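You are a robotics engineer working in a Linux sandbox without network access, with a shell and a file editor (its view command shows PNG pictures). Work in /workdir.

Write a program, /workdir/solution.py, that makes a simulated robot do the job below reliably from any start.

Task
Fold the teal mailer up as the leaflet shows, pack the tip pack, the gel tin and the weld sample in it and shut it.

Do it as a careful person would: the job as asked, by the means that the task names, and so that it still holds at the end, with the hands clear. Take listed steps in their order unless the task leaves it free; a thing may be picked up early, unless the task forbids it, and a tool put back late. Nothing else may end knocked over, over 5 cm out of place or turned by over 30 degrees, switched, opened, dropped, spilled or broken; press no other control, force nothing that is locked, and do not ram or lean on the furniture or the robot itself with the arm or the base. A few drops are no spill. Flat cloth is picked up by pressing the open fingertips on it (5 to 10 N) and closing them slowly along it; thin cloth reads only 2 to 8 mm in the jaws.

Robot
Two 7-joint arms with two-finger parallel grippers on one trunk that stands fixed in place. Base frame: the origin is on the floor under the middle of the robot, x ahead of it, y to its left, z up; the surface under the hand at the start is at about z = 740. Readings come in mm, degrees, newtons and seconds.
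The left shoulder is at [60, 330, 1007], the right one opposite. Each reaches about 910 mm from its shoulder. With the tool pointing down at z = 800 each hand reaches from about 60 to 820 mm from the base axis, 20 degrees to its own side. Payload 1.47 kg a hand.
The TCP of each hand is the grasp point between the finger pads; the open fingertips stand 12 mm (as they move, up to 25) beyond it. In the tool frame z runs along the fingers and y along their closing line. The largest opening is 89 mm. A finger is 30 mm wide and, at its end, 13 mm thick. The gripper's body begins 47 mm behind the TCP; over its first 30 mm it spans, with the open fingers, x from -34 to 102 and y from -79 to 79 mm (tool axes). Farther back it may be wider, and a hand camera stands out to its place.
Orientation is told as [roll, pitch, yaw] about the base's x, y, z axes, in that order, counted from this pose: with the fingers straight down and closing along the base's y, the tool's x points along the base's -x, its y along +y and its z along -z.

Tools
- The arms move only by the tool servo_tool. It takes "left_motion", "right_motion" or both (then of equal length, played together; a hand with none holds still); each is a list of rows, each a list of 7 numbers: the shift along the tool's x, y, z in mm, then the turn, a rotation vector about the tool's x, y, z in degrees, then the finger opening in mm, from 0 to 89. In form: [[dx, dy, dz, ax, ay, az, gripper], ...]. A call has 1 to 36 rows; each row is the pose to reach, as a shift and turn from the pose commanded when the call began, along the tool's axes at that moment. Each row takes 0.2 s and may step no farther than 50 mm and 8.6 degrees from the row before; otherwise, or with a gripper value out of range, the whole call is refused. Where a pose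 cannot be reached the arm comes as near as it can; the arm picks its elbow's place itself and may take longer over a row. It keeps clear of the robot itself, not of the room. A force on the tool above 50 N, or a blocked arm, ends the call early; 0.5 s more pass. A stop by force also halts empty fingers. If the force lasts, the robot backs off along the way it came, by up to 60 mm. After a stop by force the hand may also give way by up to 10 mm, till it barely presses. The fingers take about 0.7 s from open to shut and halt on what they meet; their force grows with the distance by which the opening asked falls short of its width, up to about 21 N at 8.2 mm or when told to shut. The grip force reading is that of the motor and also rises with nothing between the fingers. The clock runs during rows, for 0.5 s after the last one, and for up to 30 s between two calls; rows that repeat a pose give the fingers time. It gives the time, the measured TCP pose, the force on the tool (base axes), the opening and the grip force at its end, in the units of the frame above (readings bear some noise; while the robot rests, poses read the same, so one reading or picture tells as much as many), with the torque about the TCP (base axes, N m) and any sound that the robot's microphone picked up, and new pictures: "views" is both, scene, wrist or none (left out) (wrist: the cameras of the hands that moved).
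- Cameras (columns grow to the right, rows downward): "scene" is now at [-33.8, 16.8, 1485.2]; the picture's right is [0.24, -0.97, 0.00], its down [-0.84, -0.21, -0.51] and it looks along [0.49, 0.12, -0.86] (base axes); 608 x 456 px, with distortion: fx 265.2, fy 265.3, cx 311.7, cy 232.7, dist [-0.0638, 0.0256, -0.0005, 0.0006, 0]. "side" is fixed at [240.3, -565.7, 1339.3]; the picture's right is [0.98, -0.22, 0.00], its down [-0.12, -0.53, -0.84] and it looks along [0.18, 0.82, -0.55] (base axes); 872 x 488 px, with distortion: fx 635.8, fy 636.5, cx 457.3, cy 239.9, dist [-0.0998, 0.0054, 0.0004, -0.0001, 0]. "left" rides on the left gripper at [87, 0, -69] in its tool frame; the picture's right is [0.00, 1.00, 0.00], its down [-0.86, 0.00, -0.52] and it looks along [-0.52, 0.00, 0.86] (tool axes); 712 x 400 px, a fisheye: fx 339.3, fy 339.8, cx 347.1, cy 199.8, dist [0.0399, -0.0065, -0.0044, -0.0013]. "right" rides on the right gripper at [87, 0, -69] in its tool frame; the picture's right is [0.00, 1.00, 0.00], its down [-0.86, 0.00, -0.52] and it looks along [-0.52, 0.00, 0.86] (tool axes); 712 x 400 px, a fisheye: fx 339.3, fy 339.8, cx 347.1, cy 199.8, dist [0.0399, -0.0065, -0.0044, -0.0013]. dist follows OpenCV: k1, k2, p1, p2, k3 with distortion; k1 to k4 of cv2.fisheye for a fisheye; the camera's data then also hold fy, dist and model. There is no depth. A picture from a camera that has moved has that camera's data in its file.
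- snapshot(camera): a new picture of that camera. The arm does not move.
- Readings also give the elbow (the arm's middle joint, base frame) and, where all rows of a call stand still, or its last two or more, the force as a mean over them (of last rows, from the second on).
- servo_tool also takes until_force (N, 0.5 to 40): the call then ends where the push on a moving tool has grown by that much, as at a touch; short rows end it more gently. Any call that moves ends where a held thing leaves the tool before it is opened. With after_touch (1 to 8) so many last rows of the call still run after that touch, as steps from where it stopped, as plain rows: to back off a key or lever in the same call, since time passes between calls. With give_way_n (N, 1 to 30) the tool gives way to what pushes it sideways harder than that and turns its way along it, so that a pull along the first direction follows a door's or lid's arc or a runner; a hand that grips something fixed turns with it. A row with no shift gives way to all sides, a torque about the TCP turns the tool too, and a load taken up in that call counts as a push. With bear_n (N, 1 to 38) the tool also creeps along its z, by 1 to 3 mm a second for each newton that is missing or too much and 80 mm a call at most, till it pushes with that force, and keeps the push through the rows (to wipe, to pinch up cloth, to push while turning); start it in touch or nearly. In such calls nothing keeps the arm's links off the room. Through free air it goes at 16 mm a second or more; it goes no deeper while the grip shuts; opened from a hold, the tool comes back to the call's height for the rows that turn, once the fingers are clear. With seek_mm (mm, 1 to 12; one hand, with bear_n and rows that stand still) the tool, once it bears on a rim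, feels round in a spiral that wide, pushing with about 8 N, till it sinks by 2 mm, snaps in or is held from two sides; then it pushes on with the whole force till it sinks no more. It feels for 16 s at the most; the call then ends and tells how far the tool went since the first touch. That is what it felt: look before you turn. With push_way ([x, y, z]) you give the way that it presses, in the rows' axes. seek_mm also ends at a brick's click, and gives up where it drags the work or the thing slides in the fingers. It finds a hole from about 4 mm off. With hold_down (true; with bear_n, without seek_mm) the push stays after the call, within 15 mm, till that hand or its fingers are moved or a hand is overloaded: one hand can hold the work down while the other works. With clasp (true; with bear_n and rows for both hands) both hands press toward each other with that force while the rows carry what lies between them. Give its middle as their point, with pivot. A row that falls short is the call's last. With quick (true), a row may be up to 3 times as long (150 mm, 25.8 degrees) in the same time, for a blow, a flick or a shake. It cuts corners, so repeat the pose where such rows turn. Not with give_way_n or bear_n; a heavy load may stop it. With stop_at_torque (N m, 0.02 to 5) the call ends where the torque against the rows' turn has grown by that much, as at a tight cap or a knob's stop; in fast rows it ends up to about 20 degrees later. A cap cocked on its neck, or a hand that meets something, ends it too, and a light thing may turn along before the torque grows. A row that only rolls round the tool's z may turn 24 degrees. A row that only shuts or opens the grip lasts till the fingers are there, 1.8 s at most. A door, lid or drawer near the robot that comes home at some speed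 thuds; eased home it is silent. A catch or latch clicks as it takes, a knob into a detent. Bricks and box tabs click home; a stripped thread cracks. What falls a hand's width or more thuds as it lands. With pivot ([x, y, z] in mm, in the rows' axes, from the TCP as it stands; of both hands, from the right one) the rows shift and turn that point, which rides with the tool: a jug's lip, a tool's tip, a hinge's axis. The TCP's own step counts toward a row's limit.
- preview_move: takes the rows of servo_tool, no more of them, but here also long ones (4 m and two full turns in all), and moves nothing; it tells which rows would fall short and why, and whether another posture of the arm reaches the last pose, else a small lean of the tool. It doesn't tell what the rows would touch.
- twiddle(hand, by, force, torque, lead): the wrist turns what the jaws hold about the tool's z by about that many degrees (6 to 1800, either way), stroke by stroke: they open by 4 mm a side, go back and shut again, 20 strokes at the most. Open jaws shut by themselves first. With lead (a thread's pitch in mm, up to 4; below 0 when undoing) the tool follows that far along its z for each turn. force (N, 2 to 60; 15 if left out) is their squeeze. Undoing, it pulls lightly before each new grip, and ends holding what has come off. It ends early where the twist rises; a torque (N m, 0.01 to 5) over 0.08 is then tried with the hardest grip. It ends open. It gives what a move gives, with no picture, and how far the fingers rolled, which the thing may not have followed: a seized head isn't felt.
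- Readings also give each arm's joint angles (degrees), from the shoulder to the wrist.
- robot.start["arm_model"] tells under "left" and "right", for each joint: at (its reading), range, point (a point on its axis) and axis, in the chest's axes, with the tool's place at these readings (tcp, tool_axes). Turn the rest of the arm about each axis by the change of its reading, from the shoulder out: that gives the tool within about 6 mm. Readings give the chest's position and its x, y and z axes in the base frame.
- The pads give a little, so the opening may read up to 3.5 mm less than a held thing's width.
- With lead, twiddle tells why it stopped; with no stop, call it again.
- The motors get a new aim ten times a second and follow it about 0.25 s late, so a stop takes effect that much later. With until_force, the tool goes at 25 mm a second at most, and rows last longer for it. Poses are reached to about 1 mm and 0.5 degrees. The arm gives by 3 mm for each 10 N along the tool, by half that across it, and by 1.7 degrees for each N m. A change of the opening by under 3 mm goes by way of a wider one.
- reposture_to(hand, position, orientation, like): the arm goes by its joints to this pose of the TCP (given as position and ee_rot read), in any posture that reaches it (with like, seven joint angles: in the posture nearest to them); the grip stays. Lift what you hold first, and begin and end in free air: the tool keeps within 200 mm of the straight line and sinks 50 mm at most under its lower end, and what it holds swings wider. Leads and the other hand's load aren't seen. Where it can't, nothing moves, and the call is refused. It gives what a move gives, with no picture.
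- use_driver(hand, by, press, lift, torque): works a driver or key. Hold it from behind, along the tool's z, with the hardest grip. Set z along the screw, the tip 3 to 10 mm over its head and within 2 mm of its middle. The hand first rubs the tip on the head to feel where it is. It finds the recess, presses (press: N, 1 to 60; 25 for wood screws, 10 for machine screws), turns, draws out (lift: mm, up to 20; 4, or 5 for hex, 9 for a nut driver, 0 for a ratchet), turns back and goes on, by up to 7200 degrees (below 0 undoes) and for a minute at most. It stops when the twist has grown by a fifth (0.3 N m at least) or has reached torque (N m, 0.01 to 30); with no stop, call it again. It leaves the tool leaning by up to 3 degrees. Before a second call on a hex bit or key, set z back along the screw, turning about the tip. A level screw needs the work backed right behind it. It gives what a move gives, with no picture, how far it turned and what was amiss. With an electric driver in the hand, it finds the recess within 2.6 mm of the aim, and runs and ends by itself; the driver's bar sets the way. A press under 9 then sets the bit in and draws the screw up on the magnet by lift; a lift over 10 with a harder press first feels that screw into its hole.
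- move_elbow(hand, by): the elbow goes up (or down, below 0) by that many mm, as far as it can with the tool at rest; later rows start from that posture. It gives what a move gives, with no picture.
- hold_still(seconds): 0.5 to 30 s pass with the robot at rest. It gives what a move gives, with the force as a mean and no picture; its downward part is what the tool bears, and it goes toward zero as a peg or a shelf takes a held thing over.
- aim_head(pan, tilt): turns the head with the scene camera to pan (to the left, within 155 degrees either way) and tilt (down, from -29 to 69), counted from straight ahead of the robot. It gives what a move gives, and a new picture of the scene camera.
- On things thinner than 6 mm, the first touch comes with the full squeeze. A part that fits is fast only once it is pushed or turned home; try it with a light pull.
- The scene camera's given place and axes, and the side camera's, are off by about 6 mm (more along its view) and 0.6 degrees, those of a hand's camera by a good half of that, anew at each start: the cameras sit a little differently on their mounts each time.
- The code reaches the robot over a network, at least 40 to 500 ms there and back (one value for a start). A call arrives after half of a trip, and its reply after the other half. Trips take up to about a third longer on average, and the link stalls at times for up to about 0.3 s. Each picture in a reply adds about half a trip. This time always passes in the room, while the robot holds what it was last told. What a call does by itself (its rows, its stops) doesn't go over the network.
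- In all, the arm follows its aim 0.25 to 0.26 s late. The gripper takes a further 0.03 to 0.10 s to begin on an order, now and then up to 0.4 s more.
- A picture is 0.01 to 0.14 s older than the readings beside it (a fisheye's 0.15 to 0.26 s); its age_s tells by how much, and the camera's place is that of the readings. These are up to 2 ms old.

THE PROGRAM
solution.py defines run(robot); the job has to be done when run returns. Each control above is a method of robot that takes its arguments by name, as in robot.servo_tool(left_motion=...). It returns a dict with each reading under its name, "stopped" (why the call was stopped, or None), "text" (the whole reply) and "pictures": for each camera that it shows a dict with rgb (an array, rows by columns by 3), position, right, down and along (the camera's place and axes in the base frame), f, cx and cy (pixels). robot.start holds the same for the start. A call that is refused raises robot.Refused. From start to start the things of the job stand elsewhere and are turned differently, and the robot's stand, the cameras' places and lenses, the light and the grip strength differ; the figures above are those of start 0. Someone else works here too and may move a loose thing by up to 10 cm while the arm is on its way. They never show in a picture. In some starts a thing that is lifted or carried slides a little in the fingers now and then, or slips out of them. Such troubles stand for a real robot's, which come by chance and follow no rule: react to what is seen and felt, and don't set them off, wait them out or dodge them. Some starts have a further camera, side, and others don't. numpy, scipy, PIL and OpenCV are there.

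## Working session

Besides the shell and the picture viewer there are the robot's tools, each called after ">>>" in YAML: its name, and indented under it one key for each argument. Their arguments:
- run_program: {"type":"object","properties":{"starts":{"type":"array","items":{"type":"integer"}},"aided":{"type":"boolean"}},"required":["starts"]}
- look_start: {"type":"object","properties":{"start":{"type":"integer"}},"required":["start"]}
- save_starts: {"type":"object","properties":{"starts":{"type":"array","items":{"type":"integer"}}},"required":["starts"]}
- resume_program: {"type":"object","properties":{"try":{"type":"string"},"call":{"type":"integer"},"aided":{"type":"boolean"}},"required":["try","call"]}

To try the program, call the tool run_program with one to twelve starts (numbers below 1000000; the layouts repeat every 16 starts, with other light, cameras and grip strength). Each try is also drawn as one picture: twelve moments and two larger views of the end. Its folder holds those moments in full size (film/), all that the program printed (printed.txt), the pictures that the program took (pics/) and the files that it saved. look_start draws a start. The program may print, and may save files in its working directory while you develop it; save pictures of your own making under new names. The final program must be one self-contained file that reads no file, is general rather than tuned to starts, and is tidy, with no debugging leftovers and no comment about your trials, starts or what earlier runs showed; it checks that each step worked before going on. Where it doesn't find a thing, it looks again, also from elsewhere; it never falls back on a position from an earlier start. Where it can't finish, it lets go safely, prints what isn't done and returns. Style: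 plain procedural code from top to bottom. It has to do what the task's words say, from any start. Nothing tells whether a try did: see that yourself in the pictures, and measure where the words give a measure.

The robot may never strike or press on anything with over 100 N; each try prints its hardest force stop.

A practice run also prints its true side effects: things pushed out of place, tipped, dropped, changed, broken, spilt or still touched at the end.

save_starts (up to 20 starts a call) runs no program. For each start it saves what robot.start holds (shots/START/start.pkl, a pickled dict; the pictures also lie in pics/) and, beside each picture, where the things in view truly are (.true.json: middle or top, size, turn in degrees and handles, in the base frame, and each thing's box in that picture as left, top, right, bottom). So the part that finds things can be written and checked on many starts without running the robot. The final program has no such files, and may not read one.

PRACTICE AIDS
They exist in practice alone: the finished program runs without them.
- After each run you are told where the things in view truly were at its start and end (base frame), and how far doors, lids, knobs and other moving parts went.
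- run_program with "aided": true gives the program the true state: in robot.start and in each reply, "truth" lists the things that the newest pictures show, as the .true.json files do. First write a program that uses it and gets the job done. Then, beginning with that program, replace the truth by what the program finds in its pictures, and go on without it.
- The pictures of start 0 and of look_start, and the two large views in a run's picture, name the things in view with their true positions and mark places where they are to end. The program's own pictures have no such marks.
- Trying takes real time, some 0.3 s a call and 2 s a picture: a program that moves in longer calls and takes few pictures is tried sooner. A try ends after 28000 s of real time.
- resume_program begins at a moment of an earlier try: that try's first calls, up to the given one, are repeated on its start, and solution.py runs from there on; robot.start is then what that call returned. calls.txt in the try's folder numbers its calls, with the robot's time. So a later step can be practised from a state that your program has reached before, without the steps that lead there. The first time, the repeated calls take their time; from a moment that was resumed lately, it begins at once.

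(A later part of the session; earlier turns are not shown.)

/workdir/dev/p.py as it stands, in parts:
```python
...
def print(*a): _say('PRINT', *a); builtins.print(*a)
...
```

```bash
cd /workdir && W=200 ./lg2 72 151 "checkpoint fold_back" "checkpoint fold_ears_right"; grep "left front ear" runs/072_start151/log.txt | cut -c1-200 | head -20; grep "left front ear" runs/072_start152/log.txt | cut -c1-200 | head -12
```

```text
== checkpoint fold_bk 746.9 real 1213 err [-0.1 2.7 -0.1] {L fr ear:24, R fr ear:23}
 posture L [18 -27 -30 120 -13 84 82]
 posture R [-114 28 146 119 -15 85 126]
 posture L [4 -22 -7 144 8 60 144]
 posture R [-20 32 62 131 2 5 130]
 look look<look err [-0.6 1.2 -0.4] {L fr ear:24} mis 0.02 {R bk ear:-9, R fr ear:-38} 2s
782 fold_ears l [-44 -35 85] F [-1 0 0] g 0.0 gf23 e0.6 
783 press_on<fold_ears l [-44 -13 74] F [0 1 0] g 0.0 gf23 e1.1 
786 press_on<fold_ears l [-43 -14 10] F [0 0 0] g 0.0 gf23 e0.5 
788 press_on<fold_ears l [-43 -12 4] F [1 -1 6] g 0.0 gf22 e2.5 
789 bear<press_on l [-43 -12 3] F [1 -4 15] g 0.0 gf22 e5.9 
790 bear<press_on l [-44 -12 3] F [0 -6 24] g 0.0 gf22 e8.6 
792 travel<push_ear r [138 86 52] F [0 0 0] g 0.0 gf23 e1.6 
796 push_ear<fold_ears r [109 24 23] F [1 0 0] g 0.0 gf23 e0.8 bk:90, R bk ear:81 
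801 push_ear<fold_ears r [110 23 23] F [0 0 0] g 0.0 gf23 e1.0 
803 push_ear<fold_ears r [169 14 123] F [-1 0 1] g 0.0 gf23 e1.4 bk:86, R bk ear:45 
 posture R [-14 13 64 135 -62 16 -62]
 look look<look err [-0.1 1. 0.6] {L fr ear:23} mis 0.01 {R bk ear:45} 1s
820 travel<push_ear r [157 53 48] F [0 0 0] g 0.0 gf23 e1.9 
824 push_ear<fold_ears r [65 17 18] F [0 0 1] g 0.0 gf22 e1.3 bk:81, R bk ear:144 
829 push_ear<fold_ears r [98 20 18] F [0 0 0] g 0.0 gf23 e2.3 bk:78, R bk ear:96 
831 push_ear<fold_ears r [157 10 117] F [1 0 0] g 0.0 gf22 e1.8 R bk ear:83 
833 travel<push_ear r [120 -96 46] F [0 0 0] g 0.0 gf23 e1.5 
839 push_ear<fold_ears r [67 -16 15] F [2 0 0] g 0.0 gf23 e2.0 fr:89, R fr ear:151, x:423 
844 push_ear<fold_ears r [99 -21 15] F [0 0 0] g 0.0 gf23 e2.0 fr:87, R fr ear:101 
846 push_ear<fold_ears r [158 -31 116] F [0 1 1] g 0.0 gf23 e1.8 R fr ear:86 
848 lift_off<fold_ears l [-43 -15 164] F [-1 0 0] g 0.0 gf22 e1.0 
 look look<look err [-0.5 1.2 -0.1] {L fr ear:23} mis 0.01 {R bk ear:82, R fr ear:87, fr:88, bk:77} 3s
== checkpoint fold_ears_R 855.6 real 1356 err [-0.5 1.2 -0.1] {L fr ear:23}
621 fold_front<achieve r [ 58 -22  29] F [ 4 -7 11] g 0.0 gf23 e8.6 front wall:141, left front ear:-10, right front ear:-10, x:424, yaw:-101  
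622 bear<set_crease r [ 58 -20  28] F [ 5 -4 10] g 0.0 gf23 e7.4 front wall:143, left front ear:-19, right front ear:-19  
623 bear<set_crease r [ 58 -19  26] F [ 5 -4 12] g 0.0 gf23 e9.3 front wall:146, left front ear:-24, right front ear:-24  
624 bear<set_crease r [ 58 -18  25] F [ 5 -3 12] g 0.0 gf22 e9.8 front wall:147, left front ear:-28, right front ear:-28  
626 bear<set_crease r [ 58 -18  25] F [ 5 -3 14] g 0.0 gf22 e10.6 left front ear:-30, right front ear:-30  
631 bear<set_crease r [ 58 -17  23] F [ 3 -1 11] g 0.0 gf23 e9.7 front wall:150, left front ear:-42, right front ear:-42  
632 bear<set_crease r [ 58 -16  22] F [ 3 -1 11] g 0.0 gf23 e9.9 front wall:152, left front ear:-47, right front ear:-47  
633 bear<set_crease r [ 57 -16  20] F [ 2  0 12] g 0.0 gf23 e10.4 front wall:154, left front ear:-55, right front ear:-55  
635 bear<set_crease r [ 57 -15  18] F [ 3  1 10] g 0.0 gf23 e10.6 front wall:157, left front ear:-64, right front ear:-64  
636 bear<set_crease r [ 57 -14  16] F [ 4  0 13] g 0.0 gf22 e11.8 front wall:159, left front ear:-71, right front ear:-71  
643 fold_front<achieve r [ 59 -90  41] F [0 0 0] g 0.0 gf23 e1.2 front wall:95, left front ear:-40, right front ear:-40  
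  look look<look err [-0.6  0.8  0.7] {'left front ear': 24, 'right front ear': 24} mis 0.01 {'base': 19, 'front wall': 95, 'back wall': 19} 3s
== checkpoint fold_front 655.1 real 1074 err [-0.6  0.8  0.7] {'left front ear': 24, 'right front ear': 24}
  look look<look err [-0.1  1.6  0.5] {'left front ear': 24, 'right front ear': 23} mis 0.01 {'base': 20, 'back wall': 21} 2s
  look look<look err [0.5 1.9 0.5] {'left front ear': 24, 'right front ear': 23} mis 0.04 {'back wall': 20, 'lid': -1} 2s
  look look<look err [-0.1  2.7 -0.1] {'left front ear': 24, 'right front ear': 23} mis 0.02 {'back wall': 86, 'lid': 2} 2s
== checkpoint fold_back 746.9 real 1213 err [-0.1  2.7 -0.1] {'left front ear': 24, 'right front ear': 23}
  look look<look err [-0.6  1.2 -0.4] {'left front ear': 24} mis 0.02 {'right back ear': -9, 'right front ear': -38} 2s
  look look<look err [-0.1  1.   0.6] {'left front ear': 23} mis 0.01 {'right back ear': 45} 1s
  look look<look err [-0.5  1.2 -0.1] {'left front ear': 23} mis 0.01 {'right back ear': 82, 'right front ear': 87, 'front wall': 88, 'back wall': 77} 3s
338 fold_front<achieve r [ 58 -22  29] F [ 3 -7  9] g 0.0 gf22 e8.3 front wall:141, left front ear:-12, right front ear:-12  
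339 bear<set_crease r [ 58 -21  27] F [ 2 -6  9] g 0.0 gf22 e8.0 front wall:144, left front ear:-19, right front ear:-19  
340 bear<set_crease r [ 58 -20  26] F [ 4 -4 13] g 0.0 gf22 e9.8 front wall:146, left front ear:-26, right front ear:-26, x:377  
344 bear<set_crease r [ 57 -19  24] F [ 3 -3 12] g 0.0 gf22 e8.9 front wall:149, left front ear:-34, right front ear:-34  
345 bear<set_crease r [ 57 -18  23] F [ 3 -3 12] g 0.0 gf23 e9.0 left front ear:-38, right front ear:-38  
346 bear<set_crease r [ 57 -17  22] F [ 5 -2 11] g 0.0 gf22 e8.7 front wall:151, left front ear:-44, right front ear:-44  
347 bear<set_crease r [ 57 -17  21] F [ 2 -2 10] g 0.0 gf22 e8.5 front wall:153, left front ear:-50, right front ear:-50  
348 bear<set_crease r [ 57 -16  20] F [ 3  0 12] g 0.0 gf23 e8.6 front wall:154, left front ear:-55, right front ear:-55  
355 fold_front<achieve r [ 59 -89  42] F [0 0 0] g 0.0 gf22 e2.3 front wall:92, left front ear:-30, right front ear:-30  
  look look<look err [-0.1 -0.1  0.4] {'left front ear': 14, 'right front ear': 14} mis 0.01 {'base': 21, 'front wall': 92, 'back wall': 22} 1s
== checkpoint fold_front 363.4 real 615 err [-0.1 -0.1  0.4] {'left front ear': 14, 'right front ear': 14}
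  look look<look err [-0.2  0.2  0. ] {'left front ear': 14, 'right front ear': 14} mis 0.01 {'base': 21, 'back wall': 21} 2s
```

```bash
cd /workdir && python3 - <<'EOF'
import glob,re
for d in sorted(glob.glob('runs/06[679]_start*')+glob.glob('runs/07[02]_start*')):
    try: L=open(d+'/log.txt').read()
    except: continue
    if 'checkpoint fold_ears_right' not in L: continue
    a=L[L.index('checkpoint raise_front'):L.index('checkpoint fold_front')]
    sc=re.findall(r'set_crease r \[ *(-?\d+) +(-?\d+) +(-?\d+)\]',a); fw=[int(x) for x in re.findall(r'front wall:(\d+)',a)]; ear=re.findall(r'left front ear:(-?\d+)',a)
    b=L[L.index('checkpoint fold_front'):L.index('checkpoint fold_back')]
    sb=re.findall(r'set_crease l \[ *(-?\d+) +(-?\d+) +(-?\d+)\]',b); bw=[int(x) for x in re.findall(r'back wall:(\d+)',b)]; be=re.findall(r'left back ear:(-?\d+)',b)
    c=L[L.index('checkpoint fold_back'):L.index('checkpoint fold_ears_right')]
    rf=re.findall(r'right front ear:(-?\d+)',c)
    e=L[L.index('checkpoint fold_ears_right'):]; e=e[:e.index('travel<push_ear')] if 'travel<push_ear' in e else e
    pr=re.findall(r'press_on\S* r \[ *(-?\d+) +(-?\d+) +(-?\d+)\] F \[ *(-?\d+) +(-?\d+) +(-?\d+)\].* e([\d.]+)',e)
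    print(d[5:].replace('start',''),'z',sc[-1][2] if sc else None,'n',len(sc),'max',max(fw),'end',fw[-1],'ear',ear[-1],'| z',sb[-1][2] if sb else None,max(bw),bw[-1],be[-1] if be else None,'| rf',rf[-1],'| hold',' '.join(pr[-1]) if pr else None, re.findall(r'right front ear:(-?\d+)',e)[-3:])
EOF
```

```text
066_100 z 24 n 4 max 146 end 88 ear -15 | z 26 144 85 -6 | rf 84 | hold 52 -10 2 8 -1 20 10.9 ['82']
066_101 z 24 n 5 max 147 end 88 ear -16 | z 24 143 85 -7 | rf 84 | hold 51 -9 3 9 -2 23 14.1 []
066_102 z 23 n 3 max 147 end 88 ear -14 | z 25 145 86 -8 | rf 85 | hold 51 -10 3 7 0 21 13.9 []
066_103 z 24 n 5 max 148 end 88 ear -16 | z 24 147 87 -10 | rf 84 | hold 50 -10 3 7 -2 20 14.1 []
066_104 z 23 n 5 max 148 end 88 ear -18 | z 25 145 86 -8 | rf 84 | hold 51 -8 2 8 0 22 14.0 ['82']
066_106 z 23 n 4 max 147 end 87 ear -14 | z 26 143 87 -10 | rf 83 | hold 52 -8 2 8 2 20 9.7 []
066_108 z 23 n 5 max 148 end 89 ear -18 | z 23 146 87 -11 | rf 84 | hold 53 -10 6 7 3 23 11.6 []
066_109 z 24 n 5 max 147 end 88 ear -15 | z 24 147 88 -12 | rf 87 | hold 53 -9 2 9 0 22 11.9 []
066_111 z 24 n 5 max 149 end 89 ear -19 | z 25 145 86 -9 | rf 84 | hold 52 -7 2 6 1 19 13.1 []
066_96 z 23 n 5 max 145 end 86 ear -12 | z 25 144 84 -5 | rf 83 | hold 50 -8 2 7 -1 23 14.2 ['81']
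066_97 z 24 n 3 max 147 end 87 ear -14 | z 24 146 87 -10 | rf 83 | hold 52 -11 3 7 0 21 12.3 ['82', '81']
066_99 z 21 n 9 max 152 end 91 ear -26 | z 24 143 86 -8 | rf 83 | hold 53 -6 3 7 0 20 13.5 []
067_104 z 24 n 5 max 146 end 87 ear -13 | z 24 145 86 -9 | rf 84 | hold 52 -9 3 7 -2 20 13.8 []
067_114 z 23 n 5 max 150 end 90 ear -23 | z 24 146 87 -10 | rf 85 | hold 53 -8 2 9 0 24 12.6 []
067_115 z 22 n 5 max 150 end 90 ear -26 | z 24 146 86 -10 | rf 84 | hold 52 -7 2 8 1 23 15.7 []
067_116 z 16 n 6 max 158 end 94 ear -38 | z 25 145 87 -10 | rf 86 | hold 52 -9 7 5 2 20 12.1 []
067_117 z 21 n 5 max 148 end 88 ear -17 | z 24 145 87 -10 | rf 85 | hold 52 -9 3 8 -2 21 13.9 []
067_119 z 22 n 3 max 146 end 87 ear -13 | z 25 144 86 -8 | rf 83 | hold 53 -9 3 8 -1 22 13.8 []
067_120 z 15 n 7 max 158 end 94 ear -39 | z 24 144 86 -8 | rf 86 | hold 52 -8 3 10 -1 24 13.2 []
067_121 z 23 n 4 max 147 end 88 ear -17 | z 26 143 86 -8 | rf 84 | hold 52 -10 3 10 -2 21 12.8 []
067_123 z 26 n 2 max 146 end 87 ear -14 | z 24 143 87 -9 | rf 84 | hold 51 -11 3 9 -1 22 13.9 []
067_124 z 24 n 3 max 146 end 87 ear -13 | z 24 145 86 -9 | rf 84 | hold 53 -11 3 9 -1 24 13.8 []
067_125 z 25 n 3 max 146 end 87 ear -13 | z 25 146 87 -10 | rf 86 | hold 53 -10 3 11 -1 24 13.4 []
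067_126 z 21 n 5 max 151 end 91 ear -27 | z 24 145 86 -8 | rf 85 | hold 51 -9 2 10 -1 25 13.2 []
069_134 z 25 n 5 max 147 end 88 ear -14 | z 25 146 88 -12 | rf 84 | hold 52 -9 3 7 -2 21 13.2 ['82']
069_135 z 21 n 6 max 153 end 92 ear -29 | z 24 145 87 -10 | rf 86 | hold 52 -9 3 9 0 24 17.0 []
069_140 z 25 n 3 max 147 end 88 ear -17 | z 24 144 85 -6 | rf 84 | hold 51 -9 2 10 0 22 13.4 []
069_141 z 24 n 4 max 146 end 88 ear -14 | z 25 145 86 -9 | rf 84 | hold 53 -11 2 9 1 23 11.5 []
069_142 z 22 n 6 max 149 end 90 ear -21 | z 24 146 87 -9 | rf 83 | hold 53 -10 3 8 1 22 12.2 ['81']
069_143 z 22 n 4 max 147 end 88 ear -19 | z 24 146 86 -9 | rf 82 | hold 52 -9 3 7 -2 20 13.0 ['81']
070_144 z 19 n 8 max 155 end 93 ear -34 | z 24 145 87 -9 | rf 88 | hold 52 -9 6 5 3 22 12.7 []
070_145 z 24 n 5 max 147 end 88 ear -16 | z 24 145 87 -10 | rf 84 | hold 52 -10 2 7 -2 20 13.6 []
070_146 z 17 n 9 max 157 end 94 ear -36 | z 25 146 87 -11 | rf 85 | hold 51 -7 3 8 1 21 13.0 []
070_147 z 23 n 4 max 147 end 87 ear -13 | z 24 144 85 -7 | rf 84 | hold 51 -9 3 9 -2 22 15.3 []
070_148 z 25 n 3 max 146 end 87 ear -13 | z 26 144 86 -8 | rf 84 | hold 52 -8 2 9 0 22 13.0 []
072_135 z 25 n 6 max 147 end 88 ear -16 | z 24 145 87 -10 | rf 84 | hold 41 -14 3 9 -2 23 13.8 ['82']
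072_144 z 24 n 5 max 147 end 88 ear -16 | z 24 143 86 -10 | rf 85 | hold 40 -13 3 9 -1 24 14.6 []
072_148 z 24 n 5 max 148 end 89 ear -19 | z 26 142 85 -6 | rf 84 | hold 40 -14 2 9 -3 21 13.9 []
072_149 z 25 n 3 max 147 end 87 ear -13 | z 22 144 85 -6 | rf 83 | hold 40 -13 3 9 -2 23 16.4 []
072_150 z 25 n 4 max 147 end 88 ear -16 | z 25 144 85 -6 | rf 83 | hold 40 -12 2 9 -1 22 13.9 []
072_151 z 16 n 9 max 159 end 95 ear -40 | z 24 145 86 -8 | rf 86 | hold 41 -12 3 9 -3 24 17.4 ['84']
072_152 z 20 n 7 max 154 end 92 ear -30 | z 25 144 87 -9 | rf 86 | hold 39 -13 2 9 0 23 14.0 ['84']
072_153 z 19 n 9 max 154 end 92 ear -32 | z 23 144 85 -7 | rf 86 | hold 42 -13 2 8 0 22 13.1 ['84']
072_154 z 22 n 5 max 152 end 91 ear -26 | z 24 145 86 -9 | rf 84 | hold 39 -13 2 8 2 22 11.9 []
072_155 z 24 n 6 max 147 end 88 ear -16 | z 24 143 86 -8 | rf 84 | hold 40 -12 2 8 -1 22 13.0 []
072_156 z 25 n 3 max 146 end 88 ear -16 | z 24 145 87 -9 | rf 85 | hold 40 -14 3 10 1 24 13.8 ['83']
072_157 z 23 n 5 max 147 end 87 ear -13 | z 23 145 87 -8 | rf 86 | hold 39 -13 2 7 -2 20 13.9 ['85']
```

```bash
cd /workdir && grep -h "FORCE\|ARRIVED\|PRINT\|PLAN" runs/072_start156/log.txt | cut -c1-220; W=160 ./lg2 72 156 "checkpoint fold_wing_left" "Trouble" | tail -28; echo; grep -h "FORCE\|ARRIVED\|PRINT\|PLAN" runs/072_start150/log.txt | cut -c1-220 | head -8;  sed -n 318,342p src/f_pack.py
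```

```text
PLAN {'extra': 14, 'refuse': True, 'slip': True}
FORCE refusal
FORCE drop tip pack 65
PRINT Trouble with packing the tip pack: forced.
ARRIVED tip pack True {'tip': ([64, -5, 11], 91, 0), 'gel': ([262, 171, 9], 36, 0), 'wel': ([334, 306, 9], -72, 0)}
FORCE drop gel tin 45
PRINT Trouble with packing the gel tin: forced.
ARRIVED gel tin True {'tip': ([65, -4, 11], 91, 0), 'gel': ([48, -3, 29], 94, 0), 'wel': ([334, 307, 9], -72, 0)}
PRINT Trouble with packing the weld sample: the weld sample has moved.
PRINT Trouble with packing the weld sample: the weld sample is not in the fingers.
ARRIVED weld sample False {'tip': ([65, -4, 11], 91, 0), 'gel': ([48, -3, 29], 94, 0), 'wel': ([293, 303, 9], -78, 0)}
ARRIVED weld sample True {'tip': ([65, -5, 11], 90, 0), 'gel': ([48, -3, 29], 94, 0), 'wel': ([-1, 2, 12], -91, 0)}
PRINT Trouble with shutting the lid: the lid does not go down.
PRINT Trouble with shutting the lid: the lid does not go down.
PRINT Trouble with shutting the lid: the lid does not go down.
PRINT Trouble with shutting the lid: the lid does not go down.
PRINT Not done: shutting the lid, and whatever comes after it.
 posture R [-114 28 146 120 -16 84 126]
 posture R [-65 24 123 143 -30 29 -81]
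 posture L [-60 44 72 106 -16 74 -4]
 look look<look err [1.4 0.4 0.4] {L fr ear:-9, L bk ear:-10, L top:-8, L inner:7, R fr ear:-10, R bk ear:-11, R top:-7, R inner:14} mis 0.04 {bk:86, lid:1, tuc
1693 shut_lid l [-14 81 31] F [-1 1 4] g 89.5 e2.5 
1694 shut_lid l [-15 66 31] F [0 2 1] g 89.2 e1.9 
 look look<look err [1. 0.3 0.4] {L fr ear:-9, L bk ear:-10, L top:-8, L inner:7, R fr ear:-9, R bk ear:-11, R top:-6, R inner:15} mis 0.03 {bk:88, lid:-1, tuck
 posture R [-62 18 114 138 16 8 -37]
1707 crease_tuck<shut_lid r [41 57 187] F [0 -1 1] g 40.0 e0.9 
1709 crease_tuck<shut_lid r [42 57 187] F [-1 0 0] g 2.8 gf22 e1.3 lid:0, tuck flap:0 
1714 crease_tuck<shut_lid r [42 28 160] F [2 -1 3] g 2.8 gf22 e0.7 tuck flap:90 
1721 crease_tuck<shut_lid r [100 -8 214] F [1 0 0] g 29.9 e2.7 
 posture R [19 30 47 83 -16 62 -5]
1729 bend_tuck_in<shut_lid l [-16 63 31] F [0 3 3] g 89.7 e1.0 x:370, y:230 
 look look<look err [2.5 -0.3 -0.2] {L fr ear:-9, L bk ear:-10, L top:-8, L inner:7, R fr ear:-9, R bk ear:-11, R top:-6, R inner:15} mis 0.01 {bk:89, lid:-2, t
1736 bend_tuck_in<shut_lid r [-1 44 195] F [1 1 0] g 31.9 e1.9 
1741 bend_tuck_in<shut_lid r [-1 -4 129] F [-1 -2 5] g 33.6 gf2 e5.1 bk:91, lid:28, tuck flap:107 
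1742 steer_tuck_down<shut_lid r [-1 -12 117] F [1 -3 5] g 33.6 gf2 e4.9 lid:38, tuck flap:112 
1744 steer_tuck_down<shut_lid r [-1 -17 105] F [-1 -2 5] g 34.4 gf4 e5.5 lid:48, tuck flap:113, x:373 
1746 steer_tuck_down<shut_lid r [-1 -28 81] F [-2 -4 4] g 34.4 gf4 e6.0 lid:68, tuck flap:109 
1748 shut_lid r [1 -41 79] F [1 1 3] g 58.7 e1.4 fr:85, lid:75, tuck flap:99 
1750 shut_lid r [-1 -51 75] F [3 3 12] g 71.4 gf6 e8.3 lid:78, tuck flap:97, x:368, y:232 
1752 bear<shut_lid r [-1 -52 75] F [4 3 10] g 71.0 gf4 e7.3 
1756 shut_lid r [0 -55 89] F [-1 0 0] g 69.6 e1.1 x:364 
1758 shut_lid r [1 -55 209] F [1 1 1] g 69.6 e1.1 
1760 shut_lid l [-72 130 141] F [1 0 0] g 88.9 e1.3 
 look look<look err [-0.4 -1.9 -0.3] {lid:31, tuck flap:-53, L fr ear:-9, L bk ear:-9, L top:-8, L inner:7, R fr ear:-9, R bk ear:-11, R top:-6, R inner:14} mis
PRINT Trouble with shutting the lid:the lid does not go down.

PLAN {'extra': 8, 'refuse': True, 'slip': True}
FORCE refusal
FORCE near tip pack 134 -45 -11
PRINT Trouble with packing the tip pack: forced.
ARRIVED tip pack False {'tip': ([135, -42, 8], -101, 0), 'gel': ([231, 202, 9], -78, 0), 'wel': ([349, 151, 9], -87, 0)}
PRINT Trouble with packing the tip pack: the right hand cannot reach its place.
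PRINT Trouble with packing the tip pack: the right hand cannot reach its place.
ARRIVED tip pack False {'tip': ([178, -43, 8], -98, 0), 'gel': ([230, 202, 9], -78, 0), 'wel': ([349, 151, 9], -87, 0)}
    behind = tips_at((-75, 125, 140), leaning(-28, 10, -FRONT), 89)
    hover('right', tips_at((170, -20, 200), leaning(25, 0, FRONT), 89))
    hover('left', behind, 260, 45)
    look('back wall', 'lid', 'tuck flap')
    move('left', back_stop(95, 90), back_stop(70))
    move('left', back_stop(55), step=8)
    look('back wall', 'lid', 'tuck flap')
    if now['mailer']['tuck flap'] < 30 and lid_slope() > 72:
        crease_tuck()
    if lid_slope() > 18:
        bend_tuck_in()
        steer_tuck_down()
        move('right', *(rear_finger(*stage) for stage in ((14, 32, 15, 38), (13, 32, 7, 48), (12, 31, 0, 58))), step=4)
    else:
        hover('right', shifted(rear_finger(11, 30, 0, 70), 30 * UP))
    move('right', *(rear_finger(slope, short, 0, 70) for slope, short in ((11, 30), (6, 27), (2, 26))), step=4)
    bear('right', 8)
    wait(2)
    pressed_to = to_box(measured('right').tcp)[2] - tip_reach(70)
    nudge('right', 20 * UP, step=5)
    nudge('right', 120 * UP)
    move('left', back_stop(75, 45), back_stop(95, 90), behind)
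    lid, tuck = (90, 88) if pressed_to < 65 else (50, 45)
    now['mailer'].update({'back wall': 90, 'lid': lid, 'tuck flap': tuck})
    wait(3)
```

```bash
cd /workdir && W=200 ./lg2 72 150 "FORCE near tip" "ARRIVED tip pack True" | cut -c1-200 | head -70
```

```text
FORCE near tip pack 134 -45 -11
929 travel<lay_in r [230 -45 91] F [0 1 -1] g 40.0 gf23 e0.5 
933 lay_in<lay_in r [230 -45 5] F [0 1 -1] g 40.0 gf23 e0.6 
934 lay_in<lay_in r [230 -45 7] F [1 0 -1] g 52.3 e0.8 
935 lay_in<lay_in r [230 -45 87] F [0 0 0] g 52.3 e0.8 
 posture R [-29 35 75 146 -128 22 -10]
944 lay_in<lay_in r [228 -45 24] F [0 0 1] g 0.0 gf18 e0.0 stopped in row 7 (R hand): changed by as much as was asked
945 bear<lay_in r [228 -45 24] F [0 0 3] g 0.0 gf17 e1.5 
946 bear<lay_in r [228 -45 24] F [2 0 6] g 0.0 gf17 e2.2 
951 lay_in<lay_in r [132 -45 24] F [2 0 5] g 0.0 gf17 e2.3 
952 lay_in<lay_in r [222 -46 121] F [0 0 0] g 0.0 gf18 e1.3 
PRINT Trouble with packing the tip pack:forced.
954 let_go r [221 -45 121] F [0 0 0] g 11.9 e1.0 
955 let_go r [256 -58 169] F [0 0 0] g 11.9 e1.2 
 posture R [-114 28 146 120 -16 84 126]
 look look_afresh err [-0.7 0.6 0.3] {L bk ear:-9, R bk ear:-7} mis 0.00 {bk:81, base:1, fr:88, lid:4} 27s
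 posture R [-56 14 111 141 -32 34 -89]
991 travel<has_arrived r [0 -19 129] F [1 0 -1] g 88.8 e1.4 
 look has_arrived<has_arrived err [-0.5 1.2 0.2] {L bk ear:-9, R bk ear:-7} mis 0.01 {} 1s
995 has_arrived<has_arrived r [250 -20 129] F [0 0 -1] g 88.8 e1.5 
ARRIVED tip pack False {tip:([135, -42, 8], -101, 0), gel:([231, 202, 9], -78, 0), wel:([349, 151, 9], -87, 0)}
 posture R [-115 28 146 120 -15 84 126]
 item tip pack scene [324. 147. 159.] ([324.0, 146.0, 748.0], 158.0, 0) score 0.78
 posture R [-83 4 133 146 -86 -3 -29]
1018 slide_clear<pick r [137 -42 36] F [0 0 0] g 0.1 gf14 e0.7 LIM [-118 -23 176 118 -164 -2 59] 
1020 slide_clear<pick r [137 -41 24] F [0 0 0] g 0.1 gf14 e0.0 LIM [-116 -25 176 118 -170 0 66] stopped in row 6 (R hand): changed by as much as was asked
1020 bear<slide_clear r [137 -41 24] F [1 0 4] g 0.1 gf14 e1.6 LIM [-117 -25 176 118 -170 0 66] 
1021 bear<slide_clear r [137 -41 24] F [0 0 4] g 0.1 gf14 e2.3 LIM [-117 -25 176 118 -170 0 66] 
1022 bear<slide_clear r [137 -41 24] F [2 0 6] g 0.1 gf14 e2.8 LIM [-117 -25 177 118 -170 0 66] 
1024 slide_clear<pick r [181 -41 24] F [-1 1 4] g 0.1 gf14 e3.4 LIM [-116 -19 176 128 -176 4 71] 
1026 slide_clear<pick r [234 -43 111] F [1 -1 1] g 0.1 gf14 e0.0 LIM [-117 0 173 135 -176 -8 68] R hand out of reach, approached as far as the arm can:row 4 (row 4:joint 3, 5 at its end (1 is at the s
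PRINT Trouble with packing the tip pack:the R hand cannot reach its place.
1027 let_go r [234 -43 110] F [0 -1 0] g 12.1 e0.2 LIM [-117 0 173 135 -176 -8 68] 
1028 let_go r [268 -54 157] F [-1 0 0] g 12.1 e2.8 LIM [-120 12 175 138 -176 -16 66] 
PRINT Trouble with packing the tip pack:the R hand cannot reach its place.
1031 let_go r [307 -67 214] F [0 0 -1] g 88.7 e0.4 LIM [-121 21 175 139 -176 -25 66] 
1033 let_go r [341 -78 263] F [0 0 0] g 88.7 e1.3 LIM [-122 31 174 139 -176 -35 64] 
 posture R [-115 28 146 120 -15 84 126]
 look look_afresh err [-1. 0.4 0.1] {L bk ear:-9, R bk ear:-7} mis 0.00 {bk:82, base:0, fr:89, lid:3} 18s
 posture R [-55 14 110 141 -33 35 -88]
1068 travel<has_arrived r [0 -21 130] F [0 1 0] g 88.7 e1.0 
 look has_arrived<has_arrived err [-0.5 1. 0.2] {L bk ear:-9, R bk ear:-7} mis 0.00 {} 1s
1072 has_arrived<has_arrived r [251 -20 130] F [1 0 1] g 88.7 e1.5 
ARRIVED tip pack False {tip:([178, -43, 8], -98, 0), gel:([230, 202, 9], -78, 0), wel:([349, 151, 9], -87, 0)}
 posture R [-115 28 146 120 -15 84 126]
 item tip pack scene [315. 105. 162.] ([315.0, 104.0, 748.0], 161.0, 0) score 0.86
 posture R [-2 29 68 115 -32 58 -80]
 item tip pack R [315. 105. 162.] ([315.0, 104.0, 748.0], 161.0, 0) score 0.89
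1097 pick<pack r [178 -43 78] F [0 0 0] g 66.1 e1.5 
 item tip pack R [312. 108. 159.] ([315.0, 104.0, 748.0], 161.0, 0) score 0.84
1102 pick<pack r [176 -46 37] F [0 0 0] g 66.1 e1.0 
 item tip pack R [312. 105. 159.] ([315.0, 104.0, 748.0], 161.0, 0) score 0.54
1106 pick<pack r [178 -45 33] F [1 1 0] g 66.1 e1.2 
1108 pick<pack r [178 -46 7] F [1 0 0] g 66.1 e1.0 
1109 pick<pack r [178 -46 2] F [-1 1 1] g 40.0 gf23 e0.9 
1111 pick<pack r [178 -45 87] F [0 1 -1] g 40.0 gf22 e1.3 
1112 lay_in<lay_in r [250 -46 87] F [0 0 -2] g 40.0 gf23 e0.9 
1113 travel<lay_in r [250 -8 90] F [0 1 -2] g 40.0 gf22 e1.8 
 look lay_in<lay_in err [-1.1 1.5 -0. ] {L bk ear:-9, R bk ear:-7} mis 0.00 {} 1s
1117 travel<lay_in r [200 -9 89] F [0 0 -1] g 40.0 gf23 e1.0 
1119 lay_in<lay_in r [-39 -1 89] F [0 0 -2] g 40.0 gf23 e1.3 
 look look<look err [-1.4 1.2 0.1] {L bk ear:-9, R bk ear:-7} mis 0.02 {} 1s
1125 lay_in<lay_in r [-43 0 12] F [0 0 -1] g 40.0 gf23 e1.4 
1126 lay_in<lay_in r [-42 0 13] F [-1 0 0] g 47.4 e1.2 
1128 lay_in<lay_in r [-40 -1 106] F [0 1 0] g 47.4 e0.4 
1130 travel<has_arrived r [0 -19 130] F [1 1 0] g 88.5 e0.9 
 look has_arrived<has_arrived err [-0.6 1.6 0.1] {L bk ear:-9, R bk ear:-7} mis 0.01 {} 1s
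1134 has_arrived<has_arrived r [251 -19 129] F [0 1 0] g 88.5 e1.7 
ARRIVED tip pack True {tip:([-41, 1, 11], -90, 0), gel:([231, 203, 9], -78, 0), wel:([349, 152, 9], -87, 0)}
```

```bash
cd /workdir && grep -B12 -m1 "PRINT Trouble with packing the tip" runs/072_start144/log.txt | cut -c1-330; for x in "72 153" "69 143" "70 147"; do echo "== $x"; W=150 ./lg2 $x "checkpoint fold_wing_left" "Trouble" | tail -9; done; echo; for d in runs/06[679]_start* runs/07[02]_start*; do grep -h "steer_tuck_down" $d/log.txt 2>/dev/null| wc -l; done | sort | uniq -c
```

```text
1061 pick<pack r [284  20  33] F [0 0 0] g 66.0 e0.8   
1063 pick<pack r [284  20   8] F [0 0 1] g 66.0 e1.1   
1064 pick<pack r [284  20   3] F [0 0 0] g 39.9 gf24 e0.9   
1066 pick<pack r [284  20  88] F [ 0  0 -1] g 39.9 gf24 e0.3   
1068 lay_in<lay_in r [284  20  87] F [0 0 0] g 39.9 gf24 e0.4   
1069 travel<lay_in r [249 -10  91] F [0 0 0] g 39.9 gf24 e1.1   
  look lay_in<lay_in err [-1.6 -0.9  0.1] {'left back ear': -8, 'right front ear': -7, 'right back ear': -9} mis 0.01 {} 2s
1074 travel<lay_in r [199 -10  91] F [ 0 -1 -1] g 39.9 gf24 e1.2   
1076 lay_in<lay_in r [-39  -2  91] F [-1  1 -2] g 39.9 gf24 e1.5   
  look look<look err [-1.5  0.2  0.5] {'left back ear': -8, 'right front ear': -7, 'right back ear': -9} mis 0.00 {} 1s
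1084 lay_in<lay_in r [-43  -1  15] F [1 1 1] g 39.9 gf24 e2.8   
1086 lay_in<lay_in r [-42  -3  15] F [-1  0  1] g 44.6 e0.0   stops so far: 1, the hardest at 50 N | stopped in row 1 (right hand): the force on the tool passed its limit at 50 N (the readings are from after the stop); the commanded pose is now the measured one
PRINT Trouble with packing the tip pack: stopped in row 1 (right hand): the force on the tool passed its limit at 50 N (the readings are from after the stop); the commanded pose is now the measured one.
== 72 153
1470 bear<shut_lid r [2 -58 62] F [1 -3 3] g 73.3 e3.7 lid:75 
1471 bear<shut_lid r [1 -59 58] F [1 -4 2] g 73.3 e3.8 lid:76 
1472 bear<shut_lid r [1 -59 54] F [1 -5 2] g 72.6 e4.1 lid:79 
1473 bear<shut_lid r [1 -56 50] F [2 0 2] g 73.0 e0.9 bk:91, lid:82, tuck flap:54 
1477 shut_lid r [2 -55 71] F [0 -1 1] g 71.2 e1.7 lid:80 
1479 shut_lid r [0 -55 190] F [0 0 0] g 69.6 e0.6 lid:49 
1481 shut_lid l [-81 127 141] F [0 0 0] g 88.4 e1.5 
 look look<look err [0.1 0.1 1.5] {tuck flap:34, L bk ear:-11, R fr ear:-8, R bk ear:-11} mis 0.05 {lid:46} 1s
PRINT Trouble with shutting the lid:the lid stands at 46 degrees.
== 69 143
1186 bear<shut_lid r [2 -58 62] F [1 -4 2] g 72.7 e3.7 lid:78 
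1187 bear<shut_lid r [2 -58 58] F [0 -4 3] g 72.7 e3.7 lid:80 
1188 bear<shut_lid r [2 -59 53] F [1 -4 3] g 72.7 e3.9 lid:82 
1188 bear<shut_lid r [2 -58 50] F [1 -3 3] g 72.7 e3.7 lid:83, tuck flap:58 
1192 shut_lid r [3 -58 68] F [2 -4 2] g 72.2 e4.3 lid:76 
1194 shut_lid r [0 -56 189] F [0 0 0] g 70.0 e1.0 lid:49 
1196 shut_lid l [-81 131 142] F [0 0 0] g 88.7 e3.3 
 look look<look err [1.3 0.2 0.1] {tuck flap:30, L bk ear:-10, R fr ear:-10, R bk ear:-11, R top:-9} mis 0.05 {lid:46} 1s
PRINT Trouble with shutting the lid:the lid stands at 46 degrees.
== 70 147
1759 bear<shut_lid r [1 -55 63] F [1 0 3] g 71.0 e2.0 lid:81, tuck flap:53 
1760 bear<shut_lid r [0 -54 60] F [0 1 4] g 71.6 e2.7 tuck flap:49 
1761 bear<shut_lid r [0 -53 58] F [0 1 5] g 72.1 gf2 e3.8 lid:83, tuck flap:45 
1762 bear<shut_lid r [0 -52 55] F [-1 2 5] g 73.4 gf2 e4.4 
1766 shut_lid r [1 -54 73] F [1 0 2] g 71.2 e1.5 lid:79, tuck flap:51 
1767 shut_lid r [2 -55 192] F [0 -1 -1] g 70.3 e1.4 lid:50 
1770 shut_lid l [-78 127 139] F [-1 0 0] g 88.8 e1.9 
 look look<look err [1. -0.1 0.8] {tuck flap:37, L fr ear:-10, L bk ear:-12, L top:-6, R fr ear:-9, R bk ear:-14, R top:-13} mis 0.05 {lid:47} 1s
PRINT Trouble with shutting the lid:the lid stands at 47 degrees.

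     10 0
      2 11
      1 12
     11 3
     18 4
      1 5
      3 6
      1 8
      1 9
```

```bash
cd /workdir && for x in "72 153" "69 143" "70 147" "72 155" "72 148"; do echo "== $x"; W=135 ./lg2 $x "checkpoint fold_wing_left" "Trouble\|checkpoint shut" | sed -n '/bend_tuck_in/,/bear<shut/p' | head -12 | sed 's/{L .*mis/mis/'; done; grep "front wall:" runs/072_start153/log.txt | grep -o "^[0-9]* [a-z_<]* \|front wall:[0-9]*" | paste - - | tail -8
```

```text
== 72 153
1447 bend_tuck_in<shut_lid l [-15 64 31] F [-1 3 3] g 89.2 e1.8 x:369, y:239 
 look look<look err [1. -0.8 0.4] mis 0.04 {bk:84, lid:5, tuck flap:49} 3s
1454 bend_tuck_in<shut_lid r [1 42 194] F [0 -1 1] g 31.8 e0.9 lid:0, tuck flap:54 
1458 bend_tuck_in<shut_lid r [-2 -7 130] F [-1 -4 8] g 35.2 gf2 e7.8 bk:88, lid:35, tuck flap:100 
1459 steer_tuck_down<shut_lid r [-1 -16 118] F [-2 -5 6] g 35.2 e8.1 lid:44, tuck flap:105 
1461 steer_tuck_down<shut_lid r [-2 -18 107] F [-2 -8 8] g 35.3 e10.1 lid:50, tuck flap:116, y:237 
1463 steer_tuck_down<shut_lid r [-1 -27 81] F [0 -7 4] g 35.3 e8.2 lid:66 
1466 shut_lid r [1 -46 79] F [0 -4 4] g 61.5 e3.8 fr:85, lid:64, tuck flap:97, y:235 
1468 shut_lid r [2 -58 67] F [2 -3 3] g 73.3 e3.0 bk:89, lid:73, tuck flap:65 
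1469 bear<shut_lid r [2 -58 66] F [2 -4 3] g 73.3 e3.2 
== 69 143
1167 bend_tuck_in<shut_lid l [-14 63 31] F [0 1 2] g 89.2 e1.8 x:379 
 look look<look err [-0.3 -1. 0.5] mis 0.02 {bk:83, lid:6, tuck flap:50} 3s
1173 bend_tuck_in<shut_lid r [2 43 195] F [-1 -1 2] g 32.1 e1.5 lid:0, tuck flap:52 
1177 bend_tuck_in<shut_lid r [-1 -5 129] F [-3 -4 8] g 35.6 e6.0 lid:34, tuck flap:103 
1178 steer_tuck_down<shut_lid r [-1 -15 117] F [-1 -4 7] g 35.6 e6.7 lid:43, tuck flap:105 
1179 steer_tuck_down<shut_lid r [-1 -18 106] F [-2 -7 7] g 36.0 e8.2 lid:50, tuck flap:114 
1181 steer_tuck_down<shut_lid r [0 -28 78] F [0 -5 4] g 36.0 e7.3 lid:68, tuck flap:108, x:381, y:278 
1183 shut_lid r [2 -45 79] F [0 -4 4] g 60.8 e2.7 lid:65, tuck flap:68, yaw:-101 
1185 shut_lid r [2 -56 67] F [2 -2 3] g 72.7 e2.3 bk:88, lid:74, tuck flap:63 
1186 bear<shut_lid r [2 -57 65] F [2 -3 3] g 72.7 e2.7 
== 70 147
1740 bend_tuck_in<shut_lid l [-15 64 29] F [1 2 2] g 89.8 e1.6 x:424 
 look look<look err [1.5 -0.9 -0.2] mis 0.01 {bk:88, lid:-1
1745 bend_tuck_in<shut_lid r [0 43 195] F [0 -1 2] g 31.8 e0.4 lid:-1, tuck flap:54 
1749 bend_tuck_in<shut_lid r [-2 -6 132] F [-3 -4 8] g 35.8 gf3 e8.5 lid:34, tuck flap:100 
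1750 steer_tuck_down<shut_lid r [-1 -16 118] F [-2 -5 7] g 35.8 e7.9 lid:44, tuck flap:106 
1752 steer_tuck_down<shut_lid r [-2 -18 106] F [-2 -7 7] g 36.2 e9.3 lid:50, tuck flap:117 
1754 steer_tuck_down<shut_lid r [-1 -27 80] F [-3 -6 4] g 36.2 e7.0 lid:67 
1756 shut_lid r [1 -45 80] F [0 -6 2] g 60.4 e3.1 fr:83, bk:88, lid:64, tuck flap:94, y:259 
1758 shut_lid r [2 -56 69] F [-1 -1 3] g 70.9 e2.8 bk:91, lid:79, tuck flap:61, L top:77 
1759 bear<shut_lid r [2 -56 67] F [0 0 3] g 70.9 e2.3 tuck flap:59 
== 72 155
1229 bend_tuck_in<shut_lid l [-16 63 30] F [0 1 2] g 89.4 e0.8 x:370, y:255 
 look look<look err [1.3 -0.8 -0.3] mis 0.02 {bk:90, lid:-
1233 bend_tuck_in<shut_lid r [1 45 194] F [0 -1 0] g 32.4 e2.4 
1238 bend_tuck_in<shut_lid r [0 -2 127] F [0 -2 5] g 32.9 e2.4 bk:91, lid:29, tuck flap:110 
1239 steer_tuck_down<shut_lid r [0 -10 115] F [-1 -3 5] g 33.7 gf3 e2.6 lid:38, tuck flap:115 
1240 steer_tuck_down<shut_lid r [0 -16 104] F [0 -2 5] g 34.3 gf4 e2.7 lid:48, tuck flap:118 
1242 steer_tuck_down<shut_lid r [-1 -27 79] F [0 -2 4] g 34.1 gf4 e2.9 lid:69, tuck flap:114 
1243 shut_lid r [2 -40 78] F [-1 2 2] g 58.3 e2.8 lid:76, tuck flap:99 
1245 shut_lid r [0 -54 67] F [-1 0 3] g 70.9 e0.9 lid:86, tuck flap:93, x:368, yaw:-105 
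1246 bear<shut_lid r [0 -54 66] F [0 1 3] g 70.9 e0.9 lid:87 
== 72 148
1245 bend_tuck_in<shut_lid l [-14 63 31] F [0 1 2] g 89.4 e1.7 x:426, yaw:-111 
 look look<look err [1.9 0.2 -0.1] mis 0.04 {bk:85, lid:5, tu
1252 bend_tuck_in<shut_lid r [1 44 194] F [-1 0 -1] g 31.9 e1.4 
1256 bend_tuck_in<shut_lid r [0 -3 128] F [0 -2 7] g 33.6 gf3 e3.5 bk:91, lid:28, tuck flap:108 
1257 steer_tuck_down<shut_lid r [0 -11 117] F [-1 -2 6] g 33.7 gf4 e4.5 lid:37, tuck flap:112 
1258 steer_tuck_down<shut_lid r [0 -17 105] F [0 -3 6] g 33.5 gf4 e4.9 lid:47, tuck flap:117 
1261 steer_tuck_down<shut_lid r [0 -27 79] F [1 -4 5] g 34.1 gf5 e3.3 lid:69, tuck flap:113, x:428 
1262 shut_lid r [2 -39 79] F [0 1 2] g 58.8 e3.2 lid:75, tuck flap:99, x:426 
1264 shut_lid r [1 -54 67] F [1 2 4] g 70.8 e1.4 lid:86, tuck flap:92, x:423 
1265 bear<shut_lid r [1 -53 66] F [1 1 2] g 70.8 e1.7 
405 bear<set_crease 	front wall:154
412 fold_front<achieve 	front wall:92
586 push_ear<fold_ears 	front wall:86
691 push_ear<fold_ears 	front wall:84
743 square_walls<achieve 	front wall:93
865 lock_side<fold_side 	front wall:91
970 raise_side<fold_side 	front wall:89
1466 shut_lid<achieve 	front wall:85
```

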